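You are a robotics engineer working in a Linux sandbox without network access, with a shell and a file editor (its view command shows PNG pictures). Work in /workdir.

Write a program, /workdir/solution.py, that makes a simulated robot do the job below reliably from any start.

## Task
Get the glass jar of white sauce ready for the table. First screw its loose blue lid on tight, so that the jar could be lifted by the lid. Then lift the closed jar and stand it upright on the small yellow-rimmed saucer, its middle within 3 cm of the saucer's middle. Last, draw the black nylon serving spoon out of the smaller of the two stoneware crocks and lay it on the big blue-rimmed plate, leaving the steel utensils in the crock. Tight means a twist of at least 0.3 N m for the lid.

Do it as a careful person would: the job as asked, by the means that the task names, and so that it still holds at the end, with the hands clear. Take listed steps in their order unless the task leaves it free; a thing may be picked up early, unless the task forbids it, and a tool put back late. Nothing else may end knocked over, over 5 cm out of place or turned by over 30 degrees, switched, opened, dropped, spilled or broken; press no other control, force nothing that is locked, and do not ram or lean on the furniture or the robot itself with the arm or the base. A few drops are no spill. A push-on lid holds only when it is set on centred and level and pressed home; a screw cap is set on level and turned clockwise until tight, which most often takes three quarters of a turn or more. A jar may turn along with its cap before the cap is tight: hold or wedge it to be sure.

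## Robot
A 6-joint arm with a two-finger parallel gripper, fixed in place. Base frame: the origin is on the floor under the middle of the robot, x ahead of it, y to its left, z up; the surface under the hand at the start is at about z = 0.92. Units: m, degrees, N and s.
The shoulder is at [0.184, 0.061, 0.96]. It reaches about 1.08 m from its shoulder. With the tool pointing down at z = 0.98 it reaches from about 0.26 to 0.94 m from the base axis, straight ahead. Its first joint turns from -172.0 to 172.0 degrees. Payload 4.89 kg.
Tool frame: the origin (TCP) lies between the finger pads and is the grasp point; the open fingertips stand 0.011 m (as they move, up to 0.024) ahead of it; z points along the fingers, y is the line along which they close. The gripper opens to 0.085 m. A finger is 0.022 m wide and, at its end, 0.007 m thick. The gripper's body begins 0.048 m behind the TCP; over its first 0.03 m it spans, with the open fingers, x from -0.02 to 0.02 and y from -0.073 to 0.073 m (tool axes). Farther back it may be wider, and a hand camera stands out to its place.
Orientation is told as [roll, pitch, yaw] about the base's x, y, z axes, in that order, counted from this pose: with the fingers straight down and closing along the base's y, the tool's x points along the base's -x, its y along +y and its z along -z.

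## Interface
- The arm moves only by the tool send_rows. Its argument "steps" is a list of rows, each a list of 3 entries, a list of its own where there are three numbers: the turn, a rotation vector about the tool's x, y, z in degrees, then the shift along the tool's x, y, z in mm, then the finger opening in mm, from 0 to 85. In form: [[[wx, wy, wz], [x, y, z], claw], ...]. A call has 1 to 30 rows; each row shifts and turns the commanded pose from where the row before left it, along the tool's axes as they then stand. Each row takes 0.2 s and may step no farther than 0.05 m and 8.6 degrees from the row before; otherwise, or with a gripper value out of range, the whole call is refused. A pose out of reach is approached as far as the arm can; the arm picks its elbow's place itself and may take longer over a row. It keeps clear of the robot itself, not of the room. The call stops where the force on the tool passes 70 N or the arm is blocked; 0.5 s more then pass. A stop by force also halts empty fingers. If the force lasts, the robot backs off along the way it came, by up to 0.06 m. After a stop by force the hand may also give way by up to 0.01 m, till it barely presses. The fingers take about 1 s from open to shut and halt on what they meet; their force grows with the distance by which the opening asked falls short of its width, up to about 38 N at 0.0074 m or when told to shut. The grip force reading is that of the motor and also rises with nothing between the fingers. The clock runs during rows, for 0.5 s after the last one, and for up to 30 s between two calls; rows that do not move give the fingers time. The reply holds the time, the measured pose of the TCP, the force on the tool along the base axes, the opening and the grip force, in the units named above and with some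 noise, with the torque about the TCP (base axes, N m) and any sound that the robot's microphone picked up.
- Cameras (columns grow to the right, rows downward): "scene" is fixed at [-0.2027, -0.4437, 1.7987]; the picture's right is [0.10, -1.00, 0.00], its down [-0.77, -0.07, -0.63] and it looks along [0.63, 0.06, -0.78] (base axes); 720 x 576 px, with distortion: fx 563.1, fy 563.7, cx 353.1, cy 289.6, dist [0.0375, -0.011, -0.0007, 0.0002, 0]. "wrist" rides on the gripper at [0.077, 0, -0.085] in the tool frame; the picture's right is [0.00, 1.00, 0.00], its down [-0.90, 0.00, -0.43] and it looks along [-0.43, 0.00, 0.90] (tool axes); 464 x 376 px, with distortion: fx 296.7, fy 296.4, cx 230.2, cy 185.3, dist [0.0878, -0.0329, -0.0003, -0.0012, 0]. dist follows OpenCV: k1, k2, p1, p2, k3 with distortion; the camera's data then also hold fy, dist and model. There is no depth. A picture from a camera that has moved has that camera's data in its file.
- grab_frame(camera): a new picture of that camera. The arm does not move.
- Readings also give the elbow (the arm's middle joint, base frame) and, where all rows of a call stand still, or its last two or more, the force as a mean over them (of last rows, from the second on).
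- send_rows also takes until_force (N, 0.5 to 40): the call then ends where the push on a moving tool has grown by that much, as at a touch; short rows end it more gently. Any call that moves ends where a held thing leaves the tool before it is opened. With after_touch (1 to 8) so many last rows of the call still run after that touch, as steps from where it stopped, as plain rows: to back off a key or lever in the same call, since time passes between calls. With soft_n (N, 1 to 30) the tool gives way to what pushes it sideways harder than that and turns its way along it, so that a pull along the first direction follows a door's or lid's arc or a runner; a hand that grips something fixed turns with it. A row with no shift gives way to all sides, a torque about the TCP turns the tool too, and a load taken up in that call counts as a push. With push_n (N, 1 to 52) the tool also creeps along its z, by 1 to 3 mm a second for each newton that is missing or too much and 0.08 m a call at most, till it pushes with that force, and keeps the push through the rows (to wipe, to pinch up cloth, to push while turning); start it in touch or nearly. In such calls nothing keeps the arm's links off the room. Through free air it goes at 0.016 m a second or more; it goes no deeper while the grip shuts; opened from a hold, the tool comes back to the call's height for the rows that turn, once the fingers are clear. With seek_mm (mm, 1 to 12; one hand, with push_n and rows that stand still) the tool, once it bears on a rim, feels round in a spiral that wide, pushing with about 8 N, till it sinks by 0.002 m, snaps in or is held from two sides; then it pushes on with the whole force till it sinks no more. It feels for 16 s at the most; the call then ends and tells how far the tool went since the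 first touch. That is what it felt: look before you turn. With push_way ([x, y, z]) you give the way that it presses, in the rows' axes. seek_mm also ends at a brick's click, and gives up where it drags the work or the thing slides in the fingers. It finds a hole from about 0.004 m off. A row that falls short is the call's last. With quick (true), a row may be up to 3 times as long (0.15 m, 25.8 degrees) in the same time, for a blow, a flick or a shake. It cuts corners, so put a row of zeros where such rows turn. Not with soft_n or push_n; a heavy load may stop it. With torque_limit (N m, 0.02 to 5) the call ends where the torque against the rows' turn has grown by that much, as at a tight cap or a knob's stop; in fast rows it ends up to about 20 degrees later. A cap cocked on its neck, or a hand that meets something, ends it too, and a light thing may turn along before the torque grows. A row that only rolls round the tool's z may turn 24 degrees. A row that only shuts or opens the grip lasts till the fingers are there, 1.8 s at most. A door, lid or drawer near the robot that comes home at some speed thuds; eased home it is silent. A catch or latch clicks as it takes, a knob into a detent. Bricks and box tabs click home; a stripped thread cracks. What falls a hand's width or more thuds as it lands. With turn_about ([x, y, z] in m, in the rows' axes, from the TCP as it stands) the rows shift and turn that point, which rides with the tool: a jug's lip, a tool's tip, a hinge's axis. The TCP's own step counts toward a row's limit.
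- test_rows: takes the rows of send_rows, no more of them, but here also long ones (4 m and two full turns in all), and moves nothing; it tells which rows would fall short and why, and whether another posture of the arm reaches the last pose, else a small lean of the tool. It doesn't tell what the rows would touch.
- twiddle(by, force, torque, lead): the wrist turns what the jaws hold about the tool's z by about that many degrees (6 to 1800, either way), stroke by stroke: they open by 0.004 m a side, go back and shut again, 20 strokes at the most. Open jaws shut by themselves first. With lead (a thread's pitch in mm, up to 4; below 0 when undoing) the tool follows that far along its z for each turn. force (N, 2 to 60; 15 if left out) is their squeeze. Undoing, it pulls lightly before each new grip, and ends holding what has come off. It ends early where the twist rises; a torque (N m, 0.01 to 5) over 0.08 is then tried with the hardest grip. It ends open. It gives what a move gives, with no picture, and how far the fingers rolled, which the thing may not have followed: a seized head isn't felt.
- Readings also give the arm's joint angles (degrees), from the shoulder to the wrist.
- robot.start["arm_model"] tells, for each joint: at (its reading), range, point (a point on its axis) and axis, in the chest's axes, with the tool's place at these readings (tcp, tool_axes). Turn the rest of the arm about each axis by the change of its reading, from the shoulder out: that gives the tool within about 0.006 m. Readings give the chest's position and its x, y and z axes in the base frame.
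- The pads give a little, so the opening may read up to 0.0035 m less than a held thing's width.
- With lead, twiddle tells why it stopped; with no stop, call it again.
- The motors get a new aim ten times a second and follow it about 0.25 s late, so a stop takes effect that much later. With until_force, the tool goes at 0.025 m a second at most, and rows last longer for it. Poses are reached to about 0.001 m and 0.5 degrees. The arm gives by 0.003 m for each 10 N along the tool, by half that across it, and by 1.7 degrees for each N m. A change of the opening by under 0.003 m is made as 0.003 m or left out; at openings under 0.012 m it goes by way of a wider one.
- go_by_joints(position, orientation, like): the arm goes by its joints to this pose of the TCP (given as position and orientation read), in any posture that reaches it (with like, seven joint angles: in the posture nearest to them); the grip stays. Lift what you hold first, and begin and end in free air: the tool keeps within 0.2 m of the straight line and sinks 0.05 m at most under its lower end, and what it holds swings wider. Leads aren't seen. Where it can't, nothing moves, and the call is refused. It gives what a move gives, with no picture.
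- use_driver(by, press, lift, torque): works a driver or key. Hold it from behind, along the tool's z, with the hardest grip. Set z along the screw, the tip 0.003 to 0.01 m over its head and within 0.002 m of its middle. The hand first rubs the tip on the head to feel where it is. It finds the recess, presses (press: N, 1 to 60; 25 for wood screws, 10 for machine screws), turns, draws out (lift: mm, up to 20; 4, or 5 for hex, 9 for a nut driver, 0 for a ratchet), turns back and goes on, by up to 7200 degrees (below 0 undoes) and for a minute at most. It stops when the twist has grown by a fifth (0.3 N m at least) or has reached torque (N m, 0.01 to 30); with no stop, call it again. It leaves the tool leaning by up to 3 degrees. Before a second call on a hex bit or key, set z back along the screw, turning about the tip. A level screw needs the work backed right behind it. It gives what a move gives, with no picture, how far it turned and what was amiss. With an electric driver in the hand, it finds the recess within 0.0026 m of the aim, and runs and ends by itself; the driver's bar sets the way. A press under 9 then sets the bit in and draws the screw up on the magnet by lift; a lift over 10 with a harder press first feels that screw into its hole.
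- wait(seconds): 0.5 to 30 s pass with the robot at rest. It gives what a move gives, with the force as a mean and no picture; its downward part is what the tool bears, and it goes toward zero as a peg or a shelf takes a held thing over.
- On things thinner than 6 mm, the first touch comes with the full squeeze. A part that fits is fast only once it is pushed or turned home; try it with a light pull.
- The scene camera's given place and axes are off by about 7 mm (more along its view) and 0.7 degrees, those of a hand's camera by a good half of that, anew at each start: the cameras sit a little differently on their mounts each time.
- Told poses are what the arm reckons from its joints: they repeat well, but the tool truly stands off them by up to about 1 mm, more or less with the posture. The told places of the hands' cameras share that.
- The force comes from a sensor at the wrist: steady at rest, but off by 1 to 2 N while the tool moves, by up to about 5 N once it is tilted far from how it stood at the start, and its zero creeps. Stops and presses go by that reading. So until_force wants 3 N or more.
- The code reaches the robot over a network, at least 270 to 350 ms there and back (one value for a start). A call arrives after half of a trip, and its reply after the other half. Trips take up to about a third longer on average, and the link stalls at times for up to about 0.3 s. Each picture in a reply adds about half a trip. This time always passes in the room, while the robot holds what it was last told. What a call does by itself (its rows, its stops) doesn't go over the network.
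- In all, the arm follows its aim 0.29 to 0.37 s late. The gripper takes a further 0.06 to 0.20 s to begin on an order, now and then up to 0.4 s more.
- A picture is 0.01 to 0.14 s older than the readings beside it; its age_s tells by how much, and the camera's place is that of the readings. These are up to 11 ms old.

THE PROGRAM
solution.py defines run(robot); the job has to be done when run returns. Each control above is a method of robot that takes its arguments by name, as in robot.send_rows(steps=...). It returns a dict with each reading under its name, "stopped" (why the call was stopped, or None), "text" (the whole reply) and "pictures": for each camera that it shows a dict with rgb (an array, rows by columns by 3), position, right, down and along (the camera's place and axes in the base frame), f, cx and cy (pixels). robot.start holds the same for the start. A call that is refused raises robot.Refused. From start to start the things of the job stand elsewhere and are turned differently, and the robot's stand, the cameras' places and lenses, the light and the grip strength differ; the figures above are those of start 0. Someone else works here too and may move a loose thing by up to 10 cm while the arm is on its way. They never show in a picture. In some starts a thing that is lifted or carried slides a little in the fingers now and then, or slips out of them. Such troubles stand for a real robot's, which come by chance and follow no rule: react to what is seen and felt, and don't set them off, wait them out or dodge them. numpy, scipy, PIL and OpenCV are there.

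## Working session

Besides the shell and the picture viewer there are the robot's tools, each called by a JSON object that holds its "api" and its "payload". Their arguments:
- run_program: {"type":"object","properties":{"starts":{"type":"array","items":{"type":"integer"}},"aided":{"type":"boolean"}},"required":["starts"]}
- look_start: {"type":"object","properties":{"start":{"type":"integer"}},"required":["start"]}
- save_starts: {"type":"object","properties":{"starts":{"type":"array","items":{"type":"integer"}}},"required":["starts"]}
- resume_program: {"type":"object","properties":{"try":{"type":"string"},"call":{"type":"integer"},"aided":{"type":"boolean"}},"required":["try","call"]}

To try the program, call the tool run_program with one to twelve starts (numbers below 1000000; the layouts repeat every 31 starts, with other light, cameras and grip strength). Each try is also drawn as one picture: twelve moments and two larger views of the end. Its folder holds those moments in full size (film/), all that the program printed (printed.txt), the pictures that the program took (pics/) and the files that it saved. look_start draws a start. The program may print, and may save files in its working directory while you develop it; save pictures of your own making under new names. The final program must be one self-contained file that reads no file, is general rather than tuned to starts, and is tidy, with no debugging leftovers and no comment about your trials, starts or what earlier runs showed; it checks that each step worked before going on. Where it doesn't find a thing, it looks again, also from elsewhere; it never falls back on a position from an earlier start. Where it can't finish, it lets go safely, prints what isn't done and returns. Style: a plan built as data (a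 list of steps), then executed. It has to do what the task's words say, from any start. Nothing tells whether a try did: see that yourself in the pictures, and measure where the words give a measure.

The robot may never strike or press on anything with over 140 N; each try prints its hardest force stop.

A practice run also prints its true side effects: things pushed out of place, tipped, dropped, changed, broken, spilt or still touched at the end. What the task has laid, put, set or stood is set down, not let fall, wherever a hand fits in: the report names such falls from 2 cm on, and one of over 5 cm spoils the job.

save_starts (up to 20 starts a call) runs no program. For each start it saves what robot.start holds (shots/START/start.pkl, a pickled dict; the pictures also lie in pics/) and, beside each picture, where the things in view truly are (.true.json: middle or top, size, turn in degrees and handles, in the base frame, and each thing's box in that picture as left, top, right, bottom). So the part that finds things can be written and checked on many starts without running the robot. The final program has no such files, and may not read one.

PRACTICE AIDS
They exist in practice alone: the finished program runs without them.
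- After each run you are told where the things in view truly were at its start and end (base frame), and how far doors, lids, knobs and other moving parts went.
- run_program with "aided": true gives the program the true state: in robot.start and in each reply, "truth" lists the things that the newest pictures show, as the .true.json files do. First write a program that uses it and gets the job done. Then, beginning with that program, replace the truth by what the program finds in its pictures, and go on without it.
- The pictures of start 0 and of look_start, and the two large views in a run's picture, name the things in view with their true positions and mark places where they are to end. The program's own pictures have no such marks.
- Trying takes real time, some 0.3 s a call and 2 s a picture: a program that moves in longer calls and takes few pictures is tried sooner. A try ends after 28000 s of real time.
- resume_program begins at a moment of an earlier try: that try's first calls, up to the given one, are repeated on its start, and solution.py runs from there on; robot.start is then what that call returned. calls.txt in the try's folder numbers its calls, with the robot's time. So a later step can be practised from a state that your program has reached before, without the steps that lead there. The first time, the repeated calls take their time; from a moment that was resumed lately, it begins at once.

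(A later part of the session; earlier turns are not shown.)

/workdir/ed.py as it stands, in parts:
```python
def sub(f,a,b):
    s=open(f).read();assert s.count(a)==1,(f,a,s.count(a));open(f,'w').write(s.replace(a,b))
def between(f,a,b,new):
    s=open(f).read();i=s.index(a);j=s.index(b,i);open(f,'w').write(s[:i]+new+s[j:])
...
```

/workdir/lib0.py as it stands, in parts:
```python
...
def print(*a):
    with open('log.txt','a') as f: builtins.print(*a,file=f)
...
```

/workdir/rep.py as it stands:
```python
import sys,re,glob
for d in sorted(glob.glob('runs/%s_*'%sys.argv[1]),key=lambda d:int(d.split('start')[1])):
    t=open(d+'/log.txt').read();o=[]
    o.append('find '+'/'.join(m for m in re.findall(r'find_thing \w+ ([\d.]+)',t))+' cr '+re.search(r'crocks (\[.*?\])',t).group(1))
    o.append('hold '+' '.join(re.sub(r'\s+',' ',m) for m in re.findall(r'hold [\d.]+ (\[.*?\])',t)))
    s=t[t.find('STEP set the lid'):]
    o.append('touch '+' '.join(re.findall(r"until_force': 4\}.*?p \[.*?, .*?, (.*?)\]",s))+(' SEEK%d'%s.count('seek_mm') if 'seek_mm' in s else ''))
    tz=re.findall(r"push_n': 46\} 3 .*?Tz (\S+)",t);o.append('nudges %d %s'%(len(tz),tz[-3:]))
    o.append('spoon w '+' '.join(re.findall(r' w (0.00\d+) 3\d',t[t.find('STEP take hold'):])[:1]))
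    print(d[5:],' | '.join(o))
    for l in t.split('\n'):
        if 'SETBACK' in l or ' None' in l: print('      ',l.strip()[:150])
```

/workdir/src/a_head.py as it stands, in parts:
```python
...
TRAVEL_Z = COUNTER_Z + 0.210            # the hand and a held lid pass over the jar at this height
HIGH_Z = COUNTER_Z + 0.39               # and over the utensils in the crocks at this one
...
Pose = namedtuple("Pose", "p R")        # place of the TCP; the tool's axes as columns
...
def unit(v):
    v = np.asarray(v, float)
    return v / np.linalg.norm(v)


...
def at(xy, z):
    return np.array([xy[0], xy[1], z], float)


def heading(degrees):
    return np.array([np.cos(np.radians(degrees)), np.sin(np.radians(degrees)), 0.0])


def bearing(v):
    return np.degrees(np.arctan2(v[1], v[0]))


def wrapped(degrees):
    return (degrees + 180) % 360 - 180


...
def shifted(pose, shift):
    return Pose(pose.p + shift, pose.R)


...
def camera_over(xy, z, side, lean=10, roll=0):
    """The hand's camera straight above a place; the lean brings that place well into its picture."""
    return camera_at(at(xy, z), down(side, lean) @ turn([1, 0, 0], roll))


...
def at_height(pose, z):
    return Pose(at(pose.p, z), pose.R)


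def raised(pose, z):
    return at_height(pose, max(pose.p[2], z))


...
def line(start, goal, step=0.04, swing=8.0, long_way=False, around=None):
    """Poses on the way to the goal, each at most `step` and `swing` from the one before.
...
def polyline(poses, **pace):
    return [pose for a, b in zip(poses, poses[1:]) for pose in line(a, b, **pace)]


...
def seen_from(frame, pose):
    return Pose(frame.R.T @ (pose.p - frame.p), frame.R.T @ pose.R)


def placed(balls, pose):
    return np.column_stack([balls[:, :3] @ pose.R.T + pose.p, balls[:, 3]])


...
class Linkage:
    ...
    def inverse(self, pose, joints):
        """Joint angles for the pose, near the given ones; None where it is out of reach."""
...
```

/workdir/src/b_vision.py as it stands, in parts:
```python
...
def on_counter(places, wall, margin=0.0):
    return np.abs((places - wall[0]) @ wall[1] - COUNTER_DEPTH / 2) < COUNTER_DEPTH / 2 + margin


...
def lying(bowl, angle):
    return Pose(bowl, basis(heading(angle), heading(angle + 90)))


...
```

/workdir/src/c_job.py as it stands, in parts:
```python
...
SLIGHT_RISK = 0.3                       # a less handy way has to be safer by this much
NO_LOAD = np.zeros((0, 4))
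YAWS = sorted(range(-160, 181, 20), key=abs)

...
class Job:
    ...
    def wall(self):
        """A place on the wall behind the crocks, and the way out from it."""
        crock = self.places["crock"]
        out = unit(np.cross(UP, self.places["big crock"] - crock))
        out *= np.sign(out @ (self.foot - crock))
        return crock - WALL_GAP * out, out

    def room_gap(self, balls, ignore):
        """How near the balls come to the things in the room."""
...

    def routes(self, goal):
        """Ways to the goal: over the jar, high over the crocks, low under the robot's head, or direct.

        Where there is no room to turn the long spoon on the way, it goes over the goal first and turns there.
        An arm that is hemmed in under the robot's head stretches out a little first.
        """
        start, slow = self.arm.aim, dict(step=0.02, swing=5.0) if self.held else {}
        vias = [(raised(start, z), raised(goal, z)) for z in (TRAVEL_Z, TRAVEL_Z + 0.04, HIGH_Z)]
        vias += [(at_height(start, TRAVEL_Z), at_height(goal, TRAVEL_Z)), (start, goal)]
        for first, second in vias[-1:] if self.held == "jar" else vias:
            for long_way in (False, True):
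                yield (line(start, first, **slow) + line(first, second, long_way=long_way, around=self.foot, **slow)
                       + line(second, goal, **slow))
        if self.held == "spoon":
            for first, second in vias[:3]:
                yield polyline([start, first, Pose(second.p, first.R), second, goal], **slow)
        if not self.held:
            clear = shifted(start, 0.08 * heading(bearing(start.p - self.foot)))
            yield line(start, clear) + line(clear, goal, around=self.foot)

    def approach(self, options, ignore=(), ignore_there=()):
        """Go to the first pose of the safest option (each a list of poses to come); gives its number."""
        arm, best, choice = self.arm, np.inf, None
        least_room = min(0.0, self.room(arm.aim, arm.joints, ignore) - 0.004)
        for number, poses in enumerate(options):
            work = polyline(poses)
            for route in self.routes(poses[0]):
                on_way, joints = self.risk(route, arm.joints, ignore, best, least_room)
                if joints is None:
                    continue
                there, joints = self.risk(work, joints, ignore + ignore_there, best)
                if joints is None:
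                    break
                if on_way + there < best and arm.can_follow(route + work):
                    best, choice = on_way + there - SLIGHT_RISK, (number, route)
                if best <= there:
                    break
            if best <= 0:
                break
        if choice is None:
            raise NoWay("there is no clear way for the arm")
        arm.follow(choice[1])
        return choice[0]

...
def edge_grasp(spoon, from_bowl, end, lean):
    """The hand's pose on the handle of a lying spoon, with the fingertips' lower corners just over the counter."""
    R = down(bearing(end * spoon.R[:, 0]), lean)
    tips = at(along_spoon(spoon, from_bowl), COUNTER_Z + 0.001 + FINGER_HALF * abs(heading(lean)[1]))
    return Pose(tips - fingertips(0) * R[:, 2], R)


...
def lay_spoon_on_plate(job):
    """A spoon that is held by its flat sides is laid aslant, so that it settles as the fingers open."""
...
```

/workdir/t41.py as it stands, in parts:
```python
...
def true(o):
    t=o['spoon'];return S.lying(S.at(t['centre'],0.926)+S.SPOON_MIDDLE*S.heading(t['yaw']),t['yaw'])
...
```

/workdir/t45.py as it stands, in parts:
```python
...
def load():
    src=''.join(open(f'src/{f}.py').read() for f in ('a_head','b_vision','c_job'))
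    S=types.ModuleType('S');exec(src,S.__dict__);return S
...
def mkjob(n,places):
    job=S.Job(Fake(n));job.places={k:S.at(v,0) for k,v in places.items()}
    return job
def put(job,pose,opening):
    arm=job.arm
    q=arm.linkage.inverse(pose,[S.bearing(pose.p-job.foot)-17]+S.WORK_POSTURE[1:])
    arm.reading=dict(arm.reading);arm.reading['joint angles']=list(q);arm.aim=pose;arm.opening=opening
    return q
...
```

```bash
cd /workdir && cat src/b_vision.py
```

```text
# ---------------------------------------------------------------- seeing

# A round, upright thing: the map in which it stands out, and the lower and the upper rim of its
# outline in pictures, as (radius, height over the counter).
Shape = namedtuple("Shape", "tone lower upper")

LID = Shape("blue", (0.0294, -0.003), (0.0292, 0.0115))
HELD_LID = LID._replace(tone="glossy")          # so close to the camera, glare may turn much of it white
LID_ON_JAR = Shape("blue", (0.0294, 0.1465), (0.0292, 0.161))
JAR = Shape("labelled", (0.037, 0.004), (0.036, 0.11))     # light, blue or printed, where glare is smooth
JAR_MOUTH = Shape("bright", (0.024, 0.14), (0.024, 0.14))
SAUCER = Shape("bright", (0.0695, 0.014), (0.0695, 0.014))
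PLATE = Shape("bright", (0.1215, 0.02), (0.1215, 0.02))
CROCK = Shape("tan", (0.064, 0.002), (0.066, 0.15))
BIG_CROCK = Shape("tan", (0.078, 0.002), (0.08, 0.16))

LIKELY = 0.45                           # a thing counts as seen where this share of its outline shows
HALF_HIDDEN = 0.35                      # this share will do for a crock next to the other; the jar may hide it
SPOON_SHAPED = 0.65                     # how well a dark thing on the plate has to match the spoon
STAYING = 0.06                          # a new place has to fit better by this much than the old one
STRAYED = 0.012                         # a fine fit this far from the rough find has followed the wrong edges
LYING_LIKELY, LYING_SURE = 0.30, 0.38   # how well the spoon's faint outline on the counter has to match
BANDS = (10, 6, 4)                      # pixels within which edges are sought, pass by pass
BLUR = 0.3                              # pixels by which a light thing spreads over a dark ground
HOLD_BIAS = np.array([0.0006, 0, 0])    # a held lid shows this much farther from the camera than it is
MOUNT_SPREAD = np.array([0.004] * 3 + [0.007] * 3)      # how far the camera may sit off (m, rad)


class View:
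    """A picture of the hand's camera, as maps in which a step of 1 is a clear contrast."""

    def __init__(self, picture, camera, hand, screen):
        self.camera, self.hand = camera, hand
        self.told = Pose(np.array(picture["position"]),
                         np.column_stack([picture["right"], picture["down"], picture["along"]]))
        self.K = np.array([[picture["f"], 0, picture["cx"]], [0, picture["fy"], picture["cy"]], [0, 0, 1]])
        self.dist = np.array(picture["dist"], float)
        rgb = cv2.GaussianBlur(np.asarray(picture["rgb"], np.float32), (0, 0), 0.8)
        lit = rgb[rgb.min(2) >= np.median(rgb.min(2))] + 1
        red, green, blue = np.moveaxis(rgb / np.median(lit / lit[:, 1:2], 0), 2, 0)
        self.maps = {"bright": np.log(rgb.max(2) + 15) / 0.45,
                     "blue": np.clip((blue - 1.08 * red - 5) / 22, 0, 1),
                     "tan": (green - blue) / (green + blue + 25) / 0.1,
                     "grey": (blue - red) / (blue + red + 20) / 0.1}
        self.maps["glossy"] = np.maximum(self.maps["blue"], np.clip((rgb[..., 2] - 215) / 25, 0, 1))
        busy = grey_closing(np.minimum(np.hypot(*np.gradient(self.maps["bright"])) / 0.27, 1), 15)
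        self.maps["labelled"] = grey_closing(self.maps["bright"], 5) + 2 * (self.maps["blue"] + busy)
        self.sharp = {"bright": [rgb.max(2)], "blue": [blue - red, 0.7 * blue], "tan": [green - blue]}
        self.sharp.update(glossy=self.sharp["blue"], labelled=self.sharp["bright"])
        self.size = np.array(red.shape[::-1])
        self.clear = self.clear_of(screen)

    def clear_of(self, balls):
        """Which pixels are not covered by these balls (given in the tool frame)."""
        columns, rows = np.meshgrid(*(np.arange(0, n, 4.0) for n in self.size))
        camera = seen_from(self.hand, self.pose())
        rays = self.rays(np.stack([columns, rows], -1)) @ camera.R.T
        rays /= np.linalg.norm(rays, axis=-1, keepdims=True)
        towards = balls[:, :3] - camera.p
        covered = rays @ towards.T > np.sqrt(np.maximum(np.sum(towards ** 2, 1) - balls[:, 3] ** 2, 0))
        return cv2.dilate(covered.any(-1).astype(np.uint8), np.ones((3, 3), np.uint8)) == 0

    def pose(self, mount=None):
        """Where the camera truly was, given how it sits on its mount."""
        mount = self.camera.mount if mount is None else mount
        return Pose(self.told.p + self.told.R @ mount[:3], self.told.R @ cv2.Rodrigues(mount[3:])[0])

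    def rays(self, pixels):
        flat = cv2.undistortPoints(pixels.reshape(-1, 1, 2).astype(float), self.K, self.dist).reshape(pixels.shape)
        return np.concatenate([flat, np.ones(flat.shape[:-1] + (1,))], -1)

    def project(self, points):
        """The pixels of these places; far outside the picture for places that the camera cannot see."""
        pose = self.pose()
        X, Y, Z = np.moveaxis((points - pose.p) @ pose.R, -1, 0)
        x, y = X / np.maximum(Z, 1e-3), Y / np.maximum(Z, 1e-3)
        r2 = np.minimum(x * x + y * y, 2.0)
        k1, k2, p1, p2, k3 = self.dist
        radial = 1 + r2 * (k1 + r2 * (k2 + r2 * k3))
        u = x * radial + 2 * p1 * x * y + p2 * (r2 + 2 * x * x)
        v = y * radial + 2 * p2 * x * y + p1 * (r2 + 2 * y * y)
        return np.stack([u, v], -1) * np.diag(self.K)[:2] + self.K[:2, 2]

    def shows(self, pixels):
        inside = np.all((pixels >= 1) & (pixels < self.size - 2), -1)
        cells = (np.clip(pixels, 0, self.size - 1) / 4).astype(int)
        return inside & self.clear[cells[..., 1], cells[..., 0]]


def sample(image, pixels):
    return map_coordinates(image, [pixels[..., 1], pixels[..., 0]], order=1, mode="nearest")


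def outline(shape, places, eye, count):
    """A shape's outline at each place, as seen from the eye.

    Gives, for each of its points, the spot on the axis, the way out from it, the radius there
    and whether it does lie on the outline.
    """
    (r0, z0), (r1, z1) = shape.lower, shape.upper
    offset = (eye - places)[:, None]
    distance, facing = np.hypot(offset[..., 0], offset[..., 1]), np.arctan2(offset[..., 1], offset[..., 0])
    tangent = np.arccos(np.minimum(r1 / np.maximum(distance, 1e-6), 1))
    around = np.linspace(-np.pi, np.pi, count, endpoint=False) + 0 * tangent
    levels = np.linspace(0, 1, int(count * (z1 - z0) / (8 * r1)) + 2)[1:-1] + 0 * tangent
    angles = facing + np.hstack([around, tangent + 0 * levels, -tangent + 0 * levels])
    share = np.hstack([np.abs(around) >= tangent, levels, levels])
    counts = np.hstack([np.ones(around.shape, bool)] + [(distance > 2 * r1) & (levels > 0)] * 2)
    axis = places[:, None] + (COUNTER_Z + z0 + share * (z1 - z0))[..., None] * UP
    return axis, np.stack([np.cos(angles), np.sin(angles), 0 * angles], -1), r0 + share * (r1 - r0), counts


def likeness(shape, views, places, band, doubt):
    """For each place, the share of the shape's outline there that the pictures bear out."""
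    support, seen = np.zeros(len(places)), np.zeros(len(places))
    for view in views:
        middles = view.project(places + (COUNTER_Z + shape.lower[1]) * UP)
        near = np.flatnonzero(np.all(np.abs(middles - view.size / 2) < 0.7 * view.size, 1))
        axis, out, radius, counts = outline(shape, places[near], view.pose().p, 32)
        inner, outer = (view.project(axis + (radius + step)[..., None] * out) for step in (-band, band))
        counts &= view.shows(inner) & view.shows(outer)
        tone = view.maps[shape.tone]
        support[near] += np.sum(counts * np.clip(sample(tone, inner) - sample(tone, outer), -1, 1), 1)
        seen[near] += counts.sum(1)
    return support / (seen + doubt)


def grid(middle, reach, step):
    x, y = np.meshgrid(*[np.arange(-reach, reach + step / 2, step)] * 2)
    return at(middle, 0) + np.column_stack([x.ravel(), y.ravel(), 0 * x.ravel()])[np.hypot(x, y).ravel() <= reach]


Edges = namedtuple("Edges", "view rays z radius")


def edges(shape, view, place, band):
    """The steepest steps in the picture across the shape's outline, within a band of pixels."""
    eye = view.pose().p
    axis, out, radius, counts = (part[0] for part in outline(shape, place[None], eye, 120))
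    steps = np.linspace(-band, band, 41) * np.linalg.norm(axis - eye, axis=1).mean() / view.K[0, 0]
    pixels = view.project(axis[:, None] + (radius[:, None] + steps)[..., None] * out[:, None])
    images = view.sharp[shape.tone] if band == BANDS[-1] else [view.maps[shape.tone]]
    drop = np.max([-np.gradient(sample(image, pixels), axis=1) for image in images], 0)
    peak = np.argmax(drop, 1)
    near_peak = np.abs(np.arange(41) - peak[:, None]) < 50 / band
    weights = np.maximum(drop - 0.6 * drop.max(1, keepdims=True), 0) * near_peak
    tone = sample(view.maps[shape.tone], pixels)
    counts &= view.shows(pixels).all(1) & (peak > 1) & (peak < 39) & (np.ptp(tone, axis=1) > 0.3) & weights.any(1)
    found = np.sum(pixels * weights[..., None], 1)[counts] / weights[counts].sum(1, keepdims=True)
    rays = view.rays(found) if len(found) else np.zeros((0, 3))
    return Edges(view, rays, axis[counts, 2] - place[2], radius[counts])


def misfit(found, place, mount=None):
    """By how many pixels these edges lie outside the outline of a shape at that place."""
    pose = found.view.pose(mount)
    rays = found.rays @ pose.R.T
    depth = (found.z + place[2] - pose.p[2]) / rays[:, 2]
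    spots = pose.p + depth[:, None] * rays - place
    out = spots[:, :2] / np.hypot(spots[:, :1], spots[:, 1:2])
    slant = np.hypot(1, np.sum(out * rays[:, :2], 1) / rays[:, 2])
    return (np.hypot(spots[:, 0], spots[:, 1]) - found.radius) / slant * found.view.K[0, 0] / depth - BLUR


def robust_fit(residuals, first, scale):
    return least_squares(residuals, first, loss="cauchy", f_scale=0.7, x_scale=scale).x


def polish(shape, views, place, free=2):
    """Fit a shape's place (with three free values: its height too) to the edges in the pictures."""
    place = np.array(place, float)
    for band in BANDS:
        found = [edges(shape, view, place, band) for view in views]
        if sum(len(part.z) for part in found) < 20:
            return None if band == BANDS[0] else place
        place[:free] = robust_fit(lambda x: np.concatenate([misfit(part, np.r_[x, place[free:]]) for part in found]),
                                  place[:free], 0.001)
    return place


def centre_of_rings(shape, views, place):
    """The place about which the rings of a jar, seen from straight above, run most truly."""
    spokes = np.array([heading(angle) for angle in range(0, 360, 5)])
    rings = np.arange(0.018, 0.04, 0.0004)[:, None, None] * spokes + (COUNTER_Z + shape.upper[1]) * UP
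    for reach, step in ((0.007, 0.001), (0.001, 0.0002)):
        places = grid(place, reach, step)
        tones = sample(views[0].maps[shape.tone], views[0].project(places[:, None, None] + rings))
        steps = np.clip(np.diff(tones, axis=1), -0.3, 0.3)
        place = places[np.argmax(np.sum(steps.mean(2) ** 2, 1))]
    return place


def locate(shape, views, near):
    """The place of a thing that is thought to stand near the given one; None if it does not show."""
    places = grid(near, 0.13, 0.004)
    scores = likeness(shape, views, places, 0.006, doubt=8)
    if scores.max() < LIKELY:
        return None
    rough = places[np.argmax(scores + STAYING * (np.linalg.norm(places - at(near, 0), axis=1) < 0.007))]
    fine = (centre_of_rings if shape is JAR_MOUTH else polish)(shape, views, rough)
    return rough if fine is not None and gap(fine, rough) > STRAYED else fine


def find_crocks(views, foot):
    """The two crocks, which stand side by side, told apart by which size fits where; empty unless both show."""
    places = grid(foot, 1.05, 0.008)
    small, big = (likeness(shape, views, places, 0.007, doubt=14) for shape in (CROCK, BIG_CROCK))
    away = np.linalg.norm(places - places[np.argmax(small + big)], axis=1)
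    here, beside = away < 0.1, (away > 0.14) & (away < 0.25)
    small, big = max((small * here, big * beside), (small * beside, big * here),
                     key=lambda pair: pair[0].max() + pair[1].max())
    found = {"crock": polish(CROCK, views, places[np.argmax(small)]),
             "big crock": polish(BIG_CROCK, views, places[np.argmax(big)])}
    fainter, clearer = sorted([small.max(), big.max()])
    return found if clearer > LIKELY and fainter > HALF_HIDDEN and all(p is not None for p in found.values()) else {}


def on_counter(places, wall, margin=0.0):
    return np.abs((places - wall[0]) @ wall[1] - COUNTER_DEPTH / 2) < COUNTER_DEPTH / 2 + margin


def find_thing(shape, views, foot, wall, crocks, needed):
    """Search the whole counter, but for where the crocks stand, for a shape."""
    places = grid(foot, 1.0, 0.008)
    places = places[on_counter(places, wall) & (cdist(places, crocks).min(1) > 0.06 + shape.lower[0])]
    scores = likeness(shape, views, places, 0.007, doubt=14)
    return polish(shape, views, places[np.argmax(scores)]) if scores.max() > needed else None


def lid_in_hand(view, depth=None):
    """The middle of the held lid's top in the tool frame, or None; more exact where its depth there is given."""
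    upright = Pose(at((0, 0), COUNTER_Z + LID_HEIGHT), TOOL_DOWN)
    camera = seen_from(view.hand, view.told)
    view = copy(view)
    view.hand, view.told = upright, Pose(upright.p + upright.R @ camera.p, upright.R @ camera.R)
    view.clear = view.clear_of(np.array([[0, y, 0.008, 0.015] for y in (-0.036, 0.036)]))
    depths = np.arange(-0.02, 0.018, 0.002) if depth is None else [depth]
    places = np.vstack([grid((0, 0), 0.014, 0.002) - z * UP for z in depths])
    scores = likeness(HELD_LID, [view], places, 0.003, doubt=4)
    place = polish(HELD_LID, [view], places[np.argmax(scores)], free=3 if depth is None else 2)
    return None if scores.max() < LIKELY or place is None else upright.R.T @ place + HOLD_BIAS


def spoon_likeness(views, bowls, axes, band):
    """How well the pictures bear out a black spoon with its bowl at each place and with these axes."""
    angles = np.linspace(0, 2 * np.pi, 20, endpoint=False)
    circle = np.column_stack([np.cos(angles), np.sin(angles)])
    support, seen = 0.0, 0.0
    for view in views:
        middle = view.project(bowls)[:, None]
        spans = np.swapaxes(axes, 1, 2) * BOWL_HALF[:, None]
        spans = (view.project(bowls[:, None] + spans) - view.project(bowls[:, None] - spans)) / 2
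        ellipse = np.linalg.cholesky(np.swapaxes(spans, 1, 2) @ spans + 1e-6 * np.eye(2))
        rim, out = circle @ np.swapaxes(ellipse, 1, 2), circle @ np.linalg.inv(ellipse)
        out /= np.linalg.norm(out, axis=2, keepdims=True)
        inner = middle + rim * (1 - np.minimum(0.7, band / np.sum(rim * out, 2, keepdims=True)))
        outer = middle + rim + band * out
        handle = view.project(bowls[:, None] - np.array([0.05, 0.058, 0.066])[:, None] * axes[:, None, :, 0])
        across = spans[:, :1, ::-1] * [1, -1] / np.linalg.norm(spans[:, :1], axis=2, keepdims=True)
        across *= band + 0.2 * np.linalg.norm(across @ ellipse, axis=2, keepdims=True)
        inner, outer = np.hstack([inner, handle, handle]), np.hstack([outer, handle + across, handle - across])
        counts = view.shows(inner) & view.shows(outer)
        tone = view.maps["bright"]
        support += np.sum(counts * np.tanh(sample(tone, outer) - sample(tone, inner)), 1)
        seen += counts.sum(1)
    return support / np.maximum(seen, 20 * len(views))


def refit_spoon(views, spoon, spread=0.003):
    """Improve a spoon's pose by trying ever smaller changes to it; gives the score too."""
    chance = np.random.default_rng(0)
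    for scale in np.geomspace(1, 0.1, 14):
        changes = chance.normal(size=(400, 6)) * scale * spread * [1, 1, 1, 60, 25, 25]
        changes[0] = 0
        bowls = spoon.p + changes[:, :3]
        axes = spoon.R @ Rotation.from_rotvec(changes[:, 3:]).as_matrix()
        scores = spoon_likeness(views, bowls, axes, band=2.0)
        spoon = Pose(bowls[np.argmax(scores)], axes[np.argmax(scores)])
    return scores.max(), spoon


def find_spoon(views, crock):
    """The black spoon that leans in the crock: the middle of its bowl and its axes (length, width, face)."""
    places = grid(crock, 0.12, 0.005)
    leaning = (places - crock) * (1 + CROCK_FLOOR_RADIUS / np.linalg.norm(places - crock + 1e-6, axis=1)[:, None])
    reach = SPOON_LENGTH - BOWL_HALF[0]
    rise = np.sqrt(reach ** 2 - np.sum(leaning ** 2, 1))[:, None] * UP
    bowls = places + rise + (COUNTER_Z + 0.008) * UP
    upright = np.array([basis(axis, np.array([1.0, 0, 0])) for axis in leaning + rise])
    tries = [(bowls + lift * UP, upright @ turn([1, 0, 0], roll)) for roll in range(0, 180, 20) for lift in (0, 0.01)]
    bowls, axes = (np.concatenate(part) for part in zip(*tries))
    scores = spoon_likeness(views, bowls, axes, band=4.0)
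    fits = []
    for _ in range(3):
        best = np.argmax(scores)
        fits.append(refit_spoon(views, Pose(bowls[best], axes[best]), spread=0.005))
        scores[np.linalg.norm(bowls - bowls[best], axis=1) < 0.025] = -1
    score, spoon = max(fits, key=lambda fit: fit[0])
    return spoon if score > LIKELY + 0.1 else None


def edge_field(image, faint):
    """Which way an image rises, as complex numbers: of length one at sharp edges, shorter at faint ones."""
    along_rows, along_columns = np.gradient(image)
    slope = along_columns + 1j * along_rows
    return (slope / np.hypot(np.abs(slope), faint)).astype(np.complex64)


def lying(bowl, angle):
    return Pose(bowl, basis(heading(angle), heading(angle + 90)))


def under_spoon(spoon, places):
    """Which of the places lie under the bowl, and which under the handle, of a spoon that lies flat."""
    along, across = (places - spoon.p) @ spoon.R[:, 0], np.abs((places - spoon.p) @ spoon.R[:, 1])
    return (np.hypot(along / BOWL_HALF[0], across / BOWL_HALF[1]) < 1,
            (along < -BOWL_HALF[0]) & (along > BOWL_HALF[0] - SPOON_LENGTH)
            & (across < np.where(along < -SHAFT_END, GRIP_HALF, SHAFT_HALF)))


def find_spoon_on_plate(view, plate):
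    """The spoon whose shape best covers what is dark on the white plate; None if it is not there."""
    places = grid(plate, PLATE.upper[0] - 0.01, 0.002) + (COUNTER_Z + PLATE.upper[1] + 0.006) * UP
    places = places[view.shows(view.project(places))]
    tones = sample(view.maps["bright"], view.project(places))
    dark = tones < np.median(tones) - 1.1
    if dark.sum() < 250:
        return None

    def overlap(spoon):
        covered = np.logical_or(*under_spoon(spoon, places))
        return np.sum(covered & dark) / np.sum(covered | dark)

    middle = places[dark].mean(0)
    angle = bearing(np.linalg.eigh(np.cov(places[dark].T))[1][:, -1])
    spoon = max((lying(middle + shift * heading(way), way) for way in (angle, angle + 180)
                 for shift in np.arange(-0.05, SPOON_LENGTH, 0.003)), key=overlap)
    return spoon if overlap(spoon) > SPOON_SHAPED else None


def find_spoon_on_counter(view, near, wall):
    """The spoon where it lies on the counter: greyer than the reddish wood, and lighter or darker than it.

    The picture is straightened as if seen from above; bowl and handle are tried at every place and turn.
    Gives the best match and its pose.
    """
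    cells = np.stack(np.meshgrid(*[0.002 * np.arange(-192, 192)] * 2, [0.0]), -1)[:, :, 0]
    places = at(near, COUNTER_Z + 0.006) + cells
    pixels = view.project(places)
    shown = on_counter(places, wall, margin=0.06) & view.shows(pixels)
    fields = (shown * edge_field(sample(view.maps["grey"], pixels), 0.25),
              shown * edge_field(sample(view.maps["bright"], pixels), 0.08) ** 2)       # squared: either way round
    spectra = [fft2(field - gaussian_filter(field, 5)) for field in fields]

    def match(part):
        rim = np.fft.ifftshift(edge_field(cv2.GaussianBlur(np.float32(part), (0, 0), 0.6), 0.2))
        return ifft2(sum(spectrum * fft2(stencil).conj() / np.abs(stencil).sum()
                         for spectrum, stencil in zip(spectra, (rim, rim ** 2)))).real

    finds = []
    for angle in range(0, 360, 2):
        spoon = lying(SPOON_MIDDLE * heading(angle), angle)
        scores = np.minimum(*map(match, under_spoon(spoon, cells)))
        finds.append((scores.max(), shifted(spoon, places.reshape(-1, 3)[np.argmax(scores)])))
    return max(finds, key=lambda find: find[0])


class Camera:
    """The hand's camera, and what is known of how it sits on its mount."""

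    def __init__(self, robot, arm):
        self.robot, self.arm = robot, arm
        self.mount = np.zeros(6)

    def look(self, load=()):
        picture = self.robot.grab_frame(camera="wrist")["pictures"]["wrist"]
        return View(picture, self, self.arm.pose, np.vstack([hand_balls(self.arm.width)[:-2], *load]))

    def calibrate(self, views, near):
        """Fit the mount and the lid's place to views of the lid from several sides; gives that place."""
        def residuals(x):
            return np.concatenate([misfit(part, at(x[6:], 0), x[:6]) for part in found] + [x[:6] / MOUNT_SPREAD])

        before, places = self.mount, [locate(LID, [view], near) for view in views]
        if all(place is not None for place in places):
            x = np.r_[before, np.mean(places, 0)[:2]]
            for band in BANDS:
                found = [edges(LID, view, place, band) for view, place in zip(views, places)]
                x = robust_fit(residuals, least_squares(residuals, x, x_scale=0.001).x, 0.001)
                self.mount, places = x[:6], [at(x[6:], 0)] * len(views)
            misfits = [np.abs(misfit(part, places[0])) for part in found]
            if all(np.sum(part < 1) > 50 for part in misfits) and np.all(np.abs(self.mount) < 5 * MOUNT_SPREAD):
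                return places[0]
        self.mount = before
        raise Setback("the views of the lid do not agree")
```

```bash
cd /workdir && cat src/z_res.py src/z_debug.py t45.py ed.py lg.sh; cat runs/064_start503/printed.txt; sed -n 150,260p runs/064_start503/calls.txt | cut -c1-170
```

```text
# ---- development only: take up the job after the spoon has fallen
def _state(job):
    job.places={'crock':at((0.694,-0.592),0),'big crock':at((0.839,-0.477),0),'plate':at((0.6471,-0.1575),0),'saucer':at((0.197,-0.588),0),'jar':at((0.196,-0.589),0),'lid':at((0.5,-0.42),0)}
    job.camera.mount=np.r_[np.array([1.7,5.1,-4.8])/1000,np.radians([0.5,0.24,0.1])]
    job.spoon=Pose(np.zeros(3),np.eye(3))
    raise Setback('resumed',resume=pick_up_fallen_spoon)
PLAN=[Step('state',_state)]+PLAN[-5:]
TRIES=2


# ---- development logging
import builtins, time as _time
def log(*a):
    with open('log.txt','a') as f: builtins.print(*a,file=f)
_skip=('time','position','orientation','force','ft_torque','gripper_width','grasp_force','joint angles','elbow','chest position','chest axes',"joints allow a turn about the tool's z of")
def _logged(name):
    f=getattr(Arm,name)
    def g(self,*a,**k):
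        try: return f(self,*a,**k)
        finally:
            r=self.reading
            log('   ',name,{x:y for x,y in k.items()} if name=='_call' else '',len(a[0]) if name=='_call' else '','t',r['time'],'p',r['position'],'F',r['force'],'Tz',r['ft_torque'][2],'w',r['gripper_width'],r['grasp_force'],'j7',r['joint angles'][6],*[l[:130] for l in r['text'].split('\n') if l.split(':')[0] not in _skip and not l.startswith('mean force')])
    setattr(Arm,name,g)
_logged('_call');_logged('burden');_logged('change_posture')
def _wrap(step):
    def g(job,**k):
        log('STEP',step.task);t=_time.process_time()
        try: return step.action(job,**k)
        except Exception as e:
            log('SETBACK',repr(e));raise
        finally: log('  cpu %.1f'%(_time.process_time()-t))
    g.__name__=step.action.__name__
    globals()[g.__name__]=g
    return g
_new={s.action:_wrap(s) for s in PLAN}
PLAN=[s._replace(action=_new[s.action],fetch=_new.get(s.fetch)) for s in PLAN]
_cf=Arm.can_follow
def _cf2(self,poses):
    r=_cf(self,poses)
    if not r: log('    test_rows says no')
    return r
Arm.can_follow=_cf2
_ap=Job.approach
def _ap2(self,options,**k):
    t=_time.process_time();n=_ap(self,options,**k);log('    approach option',n,'of',len(options),'cpu %.1f'%(_time.process_time()-t));return n
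Job.approach=_ap2
_run=run
def run(robot):
    if 'scene' not in robot.start.get('pictures',{}):
        log('RESUMED',list(robot.start))
        r=robot.grab_frame(camera='scene');w=robot.wait(seconds=0.5)
        st=dict(robot.start);st.update(w);st['pictures']=r['pictures'];st['truth']=r.get('truth',[])
        robot.start=st
    return _run(robot)
import pickle,types,sys,numpy as np,json
def load():
    src=''.join(open(f'src/{f}.py').read() for f in ('a_head','b_vision','c_job'))
    S=types.ModuleType('S');exec(src,S.__dict__);return S
S=load()
class Fake:
    Refused=RuntimeError
    def __init__(s,n): s.start=pickle.load(open(f'shots/{n}/start.pkl','rb'))
    def test_rows(s,steps): return {}
def mkjob(n,places):
    job=S.Job(Fake(n));job.places={k:S.at(v,0) for k,v in places.items()}
    return job
def put(job,pose,opening):
    arm=job.arm
    q=arm.linkage.inverse(pose,[S.bearing(pose.p-job.foot)-17]+S.WORK_POSTURE[1:])
    arm.reading=dict(arm.reading);arm.reading['joint angles']=list(q);arm.aim=pose;arm.opening=opening
    return q
if __name__=='__main__':
    job=mkjob(338,{'jar':(0.566,-0.429),'crock':(0.589,-0.629),'big crock':(0.734,-0.513),'plate':(0.426,-0.239),'saucer':(0.306,-0.661),'lid':(0.206,-0.359)})
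    print(job.foot,job.wall())
    q=put(job,S.Pose(np.array([0.2073,-0.36,1.1304]),S.down(S.bearing(job.foot-job.places['lid']))),0);print(q)
    job.held='lid';job.load=S.LID_LOAD
    place=job.places['jar'];rim_z=S.COUNTER_Z+S.LID_PERCHED_HEIGHT
    for side in range(0,360,20):
        o=[]
        for P in [S.camera_over(place,S.COUNTER_Z+0.33,side),S.Pose(S.at(place,rim_z+0.027),S.down(side)),S.Pose(S.at(place,rim_z-0.008),S.down(side))]:
            j=job.arm.linkage.inverse(P,[S.bearing(P.p-job.foot)-17]+S.WORK_POSTURE[1:])
            if j is None: o.append('none');continue
            links,wrist=job.arm.linkage.balls(j);hand=S.placed(S.hand_balls(0),P)
            o.append('room %.3f (hand %.3f wrist %.3f links %.3f play %.0f) '%(job.room(P,j,('jar',)),job.room_gap(hand,('jar',)),job.room_gap(wrist,('jar',)),job.room_gap(links,('jar',)),job.arm.linkage.play(j)))
        print(side,*o)
def sub(f,a,b):
    s=open(f).read();assert s.count(a)==1,(f,a,s.count(a));open(f,'w').write(s.replace(a,b))
def between(f,a,b,new):
    s=open(f).read();i=s.index(a);j=s.index(b,i);open(f,'w').write(s[:i]+new+s[j:])
V,J,H='src/b_vision.py','src/c_job.py','src/a_head.py'
sed -E "s/stopped in row [0-9]*: the force on the tool changed.*/TOUCH/; s/_call //; s/np.float64//; s/\{\} //; s/jar of pasta sauce/jar/g" "$1" | grep -v "^  cpu" | cut -c1-${2:-170}
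lay the spoon on the plate: the held thing slipped out of the fingers
lay the spoon on the plate: there is no clear way for the arm
lay the spoon on the plate: there is no clear way for the arm
lay the spoon on the plate: there is no clear way for the arm
Not done: have the spoon in the hand; lay the spoon on the plate; check the spoon on the plate.
150 225.8 s grab_frame
151 226.3 s test_rows
152 228.9 s send_rows
153 229.2 s grab_frame
154 229.7 s test_rows
155 232.0 s send_rows
156 232.3 s grab_frame
157 235.4 s send_rows
158 235.8 s test_rows
159 238.8 s send_rows
160 243.1 s send_rows
161 243.4 s grab_frame
162 248.4 s send_rows
163 250.4 s send_rows
164 256.1 s send_rows
165 258.6 s send_rows
166 259.0 s test_rows
167 262.4 s send_rows
168 263.6 s send_rows
169 265.3 s send_rows
170 267.2 s send_rows
171 268.3 s send_rows
172 270.0 s send_rows
173 270.3 s test_rows
174 273.8 s send_rows
175 274.2 s grab_frame
176 274.8 s test_rows
177 277.7 s send_rows
178 278.0 s grab_frame
179 281.1 s test_rows
180 281.6 s test_rows
181 284.4 s test_rows
182 286.3 s send_rows
183 286.6 s grab_frame
184 289.7 s test_rows
185 292.6 s send_rows
186 292.9 s grab_frame
187 296.0 s test_rows
188 298.3 s send_rows
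189 298.6 s grab_frame
190 301.6 s test_rows
191 306.7 s send_rows
192 307.0 s grab_frame
193 309.9 s test_rows
194 312.8 s send_rows
195 313.1 s grab_frame
196 316.2 s test_rows
197 318.5 s send_rows
198 318.8 s grab_frame
199 322.0 s test_rows
200 324.1 s send_rows
201 324.4 s grab_frame
202 327.5 s test_rows
203 333.0 s send_rows
204 333.3 s grab_frame
205 336.2 s test_rows
206 338.9 s send_rows
207 339.2 s grab_frame
208 342.3 s test_rows
209 345.8 s send_rows
210 346.1 s grab_frame
211 352.5 s test_rows
212 355.0 s send_rows
213 355.4 s grab_frame
214 360.0 s send_rows
215 361.4 s test_rows
216 361.9 s test_rows
217 367.4 s send_rows
218 372.3 s send_rows
219 373.4 s send_rows
220 375.1 s send_rows
221 377.0 s send_rows
222 379.5 s send_rows
223 382.2 s send_rows
224 383.9 s send_rows
225 385.0 s send_rows
226 386.9 s send_rows
227 393.8 s send_rows
228 400.8 s send_rows
229 402.3 s send_rows
230 404.6 s send_rows
231 405.7 s send_rows
232 409.2 s send_rows
```

```bash
cd /workdir && ls runs/064_start503 runs/064_start503/pics | head -70; ls shots | tr '\n' ' ' | cut -c1-900; python3 rep.py 064 | head -30; cat src/z_eyes.py | head -60
```

```text
runs/064_start503:
calls.txt
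film
film.png
pics
printed.txt
solution.py

runs/064_start503/pics:
000_scene.json
000_scene.png
000_wrist.json
000_wrist.png
004_wrist.json
004_wrist.png
008_wrist.json
008_wrist.png
023_wrist.json
023_wrist.png
033_wrist.json
033_wrist.png
036_wrist.json
036_wrist.png
040_wrist.json
040_wrist.png
044_wrist.json
044_wrist.png
049_wrist.json
049_wrist.png
053_wrist.json
053_wrist.png
057_wrist.json
057_wrist.png
069_wrist.json
069_wrist.png
079_wrist.json
079_wrist.png
082_wrist.json
082_wrist.png
084_wrist.json
084_wrist.png
089_wrist.json
089_wrist.png
095_wrist.json
095_wrist.png
101_wrist.json
101_wrist.png
104_wrist.json
104_wrist.png
129_wrist.json
129_wrist.png
133_wrist.json
133_wrist.png
151_wrist.json
151_wrist.png
154_wrist.json
154_wrist.png
157_wrist.json
157_wrist.png
167_wrist.json
167_wrist.png
175_wrist.json
175_wrist.png
178_wrist.json
178_wrist.png
181_wrist.json
181_wrist.png
185_wrist.json
185_wrist.png
190_wrist.json
0 1 10 1000 1001 1002 1003 1004 1005 1006 1007 1008 1009 1018 1049 1080 11 1111 1142 1173 12 1204 1235 1266 1297 13 14 15 16 17 18 19 2 20 2000 2001 2002 2003 2004 2005 2006 2007 2008 2009 2010 2011 2012 2013 2014 2015 2016 2017 2018 2019 2020 2021 2022 2023 2024 2025 2026 2027 2028 2029 2030 2031 2032 2033 2034 2035 2036 2037 2038 2039 2040 2041 2042 2043 2044 2045 2046 2047 2048 2049 2050 2051 2052 2053 2054 2055 2056 2057 2058 2059 2060 2061 2062 2063 2064 2065 2066 2067 2068 2069 2070 2071 2072 2073 2074 2075 2076 2077 2078 2079 2080 2081 2082 2083 2084 2085 2086 2087 2088 2089 2090 2091 2092 2093 2094 2095 2096 2097 2098 2099 21 2100 2101 2102 2103 2104 2105 2106 2107 2108 2109 2110 2111 2112 2113 2114 2115 2116 2117 2118 2119 22 23 24 25 26 27 28 29 3 30 338 4 5 6 7 8 9 
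import json as _json, inspect as _inspect
TRUE={}
def _note(r):
    seen={}
    for t in r.get('truth') or []: seen.setdefault(t['name'],t)
    for n,t in seen.items():
        if n=='serving spoon' and max(t['size'])<0.33: continue
        if n in TRUE and np.linalg.norm(np.subtract(TRUE[n]['centre'],t['centre']))>0.003: log('     moved',n,TRUE[n]['centre'],t['centre'],t['yaw'],t['tilt'])
        TRUE[n]=t
    return seen
def _look(s,load=()):
    if not TRUE: _note(s.robot.start)
    r=s.robot.grab_frame(camera='wrist');seen=_note(r)
    st=[f.function for f in _inspect.stack()[1:5]];log('  look',st[:3])
    with open('looks.jsonl','a') as f: f.write(_json.dumps(dict(pos=list(map(float,r['pictures']['wrist']['position'])),stack=st,truth=dict(TRUE),seen=list(seen),p=list(s.arm.pose.p),R=s.arm.pose.R.tolist(),width=s.arm.width,load=np.array(load).tolist(),mount=list(s.mount)))+'\n')
    return View(r['pictures']['wrist'],s,s.arm.pose,np.vstack([hand_balls(s.arm.width)[:-2],*load]))
Camera.look=_look
_NAMES={LID:'lid',LID_ON_JAR:'lid',JAR:'jar of pasta sauce',JAR_MOUTH:'jar of pasta sauce',SAUCER:'saucer',PLATE:'dinner plate'}
_SH={v:k for k,v in globals().items() if isinstance(v,Shape)}
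_score=[0]
_lk=likeness
def likeness(*a,**k):
    s=_lk(*a,**k);_score.append(s.max());return s
def _err(shape,p):
    t=TRUE.get(_NAMES.get(shape))
    return '' if t is None or p is None else 'err %s'%(1000*(p-at(t['centre'],0)))[:2].round(1)
def _spy(name):
    f=globals()[name]
    def g(shape,*a,**k):
        p=f(shape,*a,**k);log('     ',name,_SH[shape],'%.2f'%_score[-1],None if p is None else p[:2].round(4),_err(shape,p));return p
    globals()[name]=g
_spy('locate');_spy('find_thing')
_fc=find_crocks
def find_crocks(*a):
    r=_fc(*a);log('      crocks',np.round(_score[-2:],2),{k:v[:2].round(3).tolist() for k,v in r.items()});return r
_lh=lid_in_hand
def lid_in_hand(v,depth=None):
    h=_lh(v,depth);t=TRUE.get('lid')
    if h is None: log('      hold none');return h
    log('      hold %.2f'%_score[-1],(1000*h).round(1),'' if t is None else 'err %s'%(1000*(h+[0,0,0.007]-v.hand.R.T@(t['centre']-v.hand.p))).round(1));return h
_cal=Camera.calibrate
def _cal2(s,*a):
    p=_cal(s,*a);log('      mount',(1000*s.mount[:3]).round(1),np.degrees(s.mount[3:]).round(2),_err(LID,p));return p
Camera.calibrate=_cal2
_rs=refit_spoon
def refit_spoon(*a,**k):
    r=_rs(*a,**k);log('      spoon %.2f'%r[0],r[1].p.round(3),r[1].R[:,0].round(2),r[1].R[:,1].round(2));return r
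def _sperr(sp):
    t=TRUE.get('serving spoon')
    if sp is None or t is None: return str(t and t['centre'])
    m=along_spoon(sp);return '%s %d err %.0f %.0f %s'%(m[:2].round(3),bearing(sp.R[:,0]),1000*gap(m,t['centre']),wrapped(bearing(sp.R[:,0])-t['yaw']),t['centre'])
_fl=find_spoon_on_counter
def find_spoon_on_counter(*a):
    r=_fl(*a);log('      lying %.2f'%r[0],_sperr(r[1]));return r
_fp=find_spoon_on_plate
def find_spoon_on_plate(*a):
    r=_fp(*a);log('      onplate',r is not None,_sperr(r));return rTraceback (most recent call last):
  File "/workdir/rep.py", line 3, in <module>
    t=open(d+'/log.txt').read();o=[]
      ~~~~^^^^^^^^^^^^^^
FileNotFoundError: [Errno 2] No such file or directory: 'runs/064_start500/log.txt'
```

{"api": "save_starts", "payload": {"starts": [503]}}

```text
shots/503: start.pkl, pics/000_scene.true.json, pics/000_wrist.true.json
```

```bash
cd /workdir && cp -r src src_bak6 && cat > /tmp/e1.py <<'EOF'
from ed import *
between(J,'    def routes(self, goal):','    def approach(self','''    def routes(self, start, goal):
        """Ways to the goal: over the jar, high over the crocks, low under the robot's head, or direct.

        Where there is no room to turn the long spoon on the way, it goes over the goal first and turns there.
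        """
        slow = SLOW if self.held else {}
        vias = [(raised(start, z), raised(goal, z)) for z in (TRAVEL_Z, TRAVEL_Z + 0.04, HIGH_Z)]
        vias += [(at_height(start, TRAVEL_Z), at_height(goal, TRAVEL_Z)), (start, goal)]
        for first, second in vias[-1:] if self.held == "jar" else vias:
            for long_way in (False, True):
                yield (line(start, first, **slow) + line(first, second, long_way=long_way, around=self.foot, **slow)
                       + line(second, goal, **slow))
        if self.held == "spoon":
            for first, second in vias[:3]:
                yield polyline([start, first, Pose(second.p, first.R), second, goal], **slow)

    def ways(self, goal):
        """The routes from here, then those that first get out from under the robot's head or the utensils."""
        start = self.arm.aim
        yield from self.routes(start, goal)
        if not self.held:
            clear = shifted(start, 0.08 * heading(bearing(start.p - self.foot)))
            yield line(start, clear) + line(clear, goal, around=self.foot)
        elif self.held == "spoon":
            clear = shifted(start, 0.15 * self.wall()[1])
            for route in self.routes(clear, goal):
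                yield line(start, clear, **SLOW) + route

''')
sub(J,'for route in self.routes(poses[0]):','for route in self.ways(poses[0]):')
sub(J,'NO_LOAD = np.zeros((0, 4))\n','SLOW = dict(step=0.02, swing=5.0)       # the pace with a thing in the hand\nNO_LOAD = np.zeros((0, 4))\n')
EOF
PYTHONPATH=. python3 /tmp/e1.py && python3 - <<'EOF'
import json
for t in json.load(open('/workdir/shots/503/pics/000_scene.true.json')): print(t if not isinstance(t,dict) else {k:t[k] for k in ('name','centre','yaw') if k in t})
EOF
```

```text
time_s
things
```

```bash
cd /workdir && cat > t60.py <<'EOF'
import sys,json,time,types,pickle,numpy as np
import t45
def load(d):
    src=''.join(open(f'{d}/{f}.py').read() for f in ('a_head','b_vision','c_job'))
    S=types.ModuleType('S');exec(src,S.__dict__);return S
NAMES={'saucer':'saucer','dinner plate':'plate'}
def places(n):
    P={};crocks=[]
    for t in json.load(open(f'shots/{n}/pics/000_scene.true.json'))['things']:
        if t['name'] in NAMES: P[NAMES[t['name']]]=t['centre'][:2]
        if 'crock' in t['name']: crocks.append((max(t['size'][:2]),t['centre'][:2]))
    if len(crocks)!=2 or len(P)!=2: return None
    crocks.sort();P['crock'],P['big crock']=crocks[0][1],crocks[1][1];P['jar']=P['saucer'];return P
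class Done(Exception): pass
def trial(S,n,P,middle,yaw):
    t45.S=S
    job=t45.mkjob(n,P);arm=job.arm
    spoon=S.lying(S.at(middle,S.COUNTER_Z+0.006)+S.SPOON_MIDDLE*S.heading(yaw),yaw)
    balls=S.placed(S.SPOON_LOAD*[1,1,1,0.9],spoon)
    if job.room_gap(balls,('utensils',))<0 or not S.on_counter(balls[:,:3],job.wall()).all(): return None
    def follow(poses):
        q=arm.joints
        for p in poses: q=arm.linkage.inverse(p,q)
        arm.reading=dict(arm.reading);arm.reading['joint angles']=list(q);arm.aim=poses[-1]
    arm.follow=follow
    near=job.places['crock']+0.25*job.wall()[1]
    t45.put(job,S.camera_over(near+0.13*S.heading(S.bearing(job.foot-near)),S.COUNTER_Z+0.39,S.bearing(job.foot-near),0),36)
    grasps=[S.edge_grasp(spoon,f,e,l) for l in (0,20,-20,35) for f in (0.1,0.07,0.14,0.2,0.26) for e in (1,-1)]
    try: k=job.approach([[S.shifted(g,0.05*S.UP),g] for g in grasps])
    except S.NoWay: return 'nograsp'
    g=grasps[k];follow([g]);arm.opening=0;arm.reading['gripper_width']=0.009
    job.spoon=S.seen_from(g,S.raised(spoon,g.p[2]-0.02));job.held='spoon';job.load=S.placed(S.SPOON_LOAD,job.spoon)
    follow([S.shifted(g,0.06*S.UP)])
    def look(*a): raise Done
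    job.camera.look=look
    t=time.process_time()
    try: S.lay_spoon_on_plate(job)
    except Done: return 'ok %.0f'%(time.process_time()-t)
    except S.NoWay: return 'noway %.0f'%(time.process_time()-t)
if __name__=='__main__':
    A,B=load('src_bak6'),load('src')
    P=places(503);print(P)
    print([trial(S,503,P,(0.634,-0.449),-33) for S in (A,B)])
    rng=np.random.default_rng(int(sys.argv[1]));done=0
    while done<int(sys.argv[2]):
        n=int(rng.integers(31));P=places(n)
        if not P: continue
        t45.S=A;j=t45.mkjob(n,P);w,out=j.wall();al=A.unit(j.places['big crock']-j.places['crock'])
        a,b=rng.uniform(0.1,0.3),rng.uniform(-0.2,0.25)
        m=j.places['crock']+a*out+b*al;yaw=rng.uniform(0,360)
        r=trial(A,n,P,m,yaw)
        if r is None: continue
        print(n,'out %.2f along %.2f yaw %d'%(a,b,A.wrapped(yaw-A.bearing(out))),r,'|',trial(B,n,P,m,yaw) if r[:3]=='now' else '',flush=True);done+=1
EOF
(timeout 550 python3 t60.py 1 30 > /tmp/a1.txt 2>&1 &) ; timeout 550 python3 t60.py 2 30 > /tmp/a2.txt 2>&1; sleep 5; cat /tmp/a1.txt; tail -n +3 /tmp/a2.txt
```

```text
None
Traceback (most recent call last):
  File "/workdir/t60.py", line 43, in <module>
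    print([trial(S,503,P,(0.634,-0.449),-33) for S in (A,B)])
           ~~~~~^^^^^^^^^^^^^^^^^^^^^^^^^^^^
  File "/workdir/t60.py", line 17, in trial
    job=t45.mkjob(n,P);arm=job.arm
  File "/workdir/t45.py", line 11, in mkjob
    job=S.Job(Fake(n));job.places={k:S.at(v,0) for k,v in places.items()}
                                                          ^^^^^^^^^^^^
AttributeError: 'NoneType' object has no attribute 'items'
  File "/workdir/t60.py", line 43, in <module>
    print([trial(S,503,P,(0.634,-0.449),-33) for S in (A,B)])
           ~~~~~^^^^^^^^^^^^^^^^^^^^^^^^^^^^
  File "/workdir/t60.py", line 17, in trial
    job=t45.mkjob(n,P);arm=job.arm
  File "/workdir/t45.py", line 11, in mkjob
    job=S.Job(Fake(n));job.places={k:S.at(v,0) for k,v in places.items()}
                                                          ^^^^^^^^^^^^
AttributeError: 'NoneType' object has no attribute 'items'
```

```bash
cd /workdir && python3 - <<'EOF'
import json
for n in (503,3):
  for t in json.load(open(f'/workdir/shots/{n}/pics/000_scene.true.json'))['things']: print({k:t[k] for k in ('name','centre','size') if k in t})
EOF
```

```text
{'name': 'jar of pasta sauce', 'centre': [0.418, -0.441, 0.999], 'size': [0.076, 0.076, 0.158]}
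{'name': 'saucer', 'centre': [0.392, -0.617, 0.929], 'size': [0.14, 0.14, 0.019]}
{'name': 'serving spoon', 'centre': [0.649, -0.59, 1.077], 'size': [0.338, 0.053, 0.009]}
{'name': 'dinner plate', 'centre': [0.643, -0.092, 0.932], 'size': [0.25, 0.25, 0.024]}
{'name': 'lid', 'centre': [0.325, -0.24, 0.927], 'size': [0.061, 0.06, 0.014]}
{'name': 'jar of pasta sauce', 'centre': [0.333, -0.466, 0.999], 'size': [0.076, 0.076, 0.158]}
{'name': 'saucer', 'centre': [0.132, -0.674, 0.929], 'size': [0.14, 0.14, 0.019]}
{'name': 'serving spoon', 'centre': [0.614, -0.626, 1.077], 'size': [0.338, 0.053, 0.009]}
{'name': 'dinner plate', 'centre': [0.518, -0.199, 0.932], 'size': [0.25, 0.25, 0.024]}
{'name': 'lid', 'centre': [0.225, -0.341, 0.927], 'size': [0.061, 0.06, 0.014]}
```

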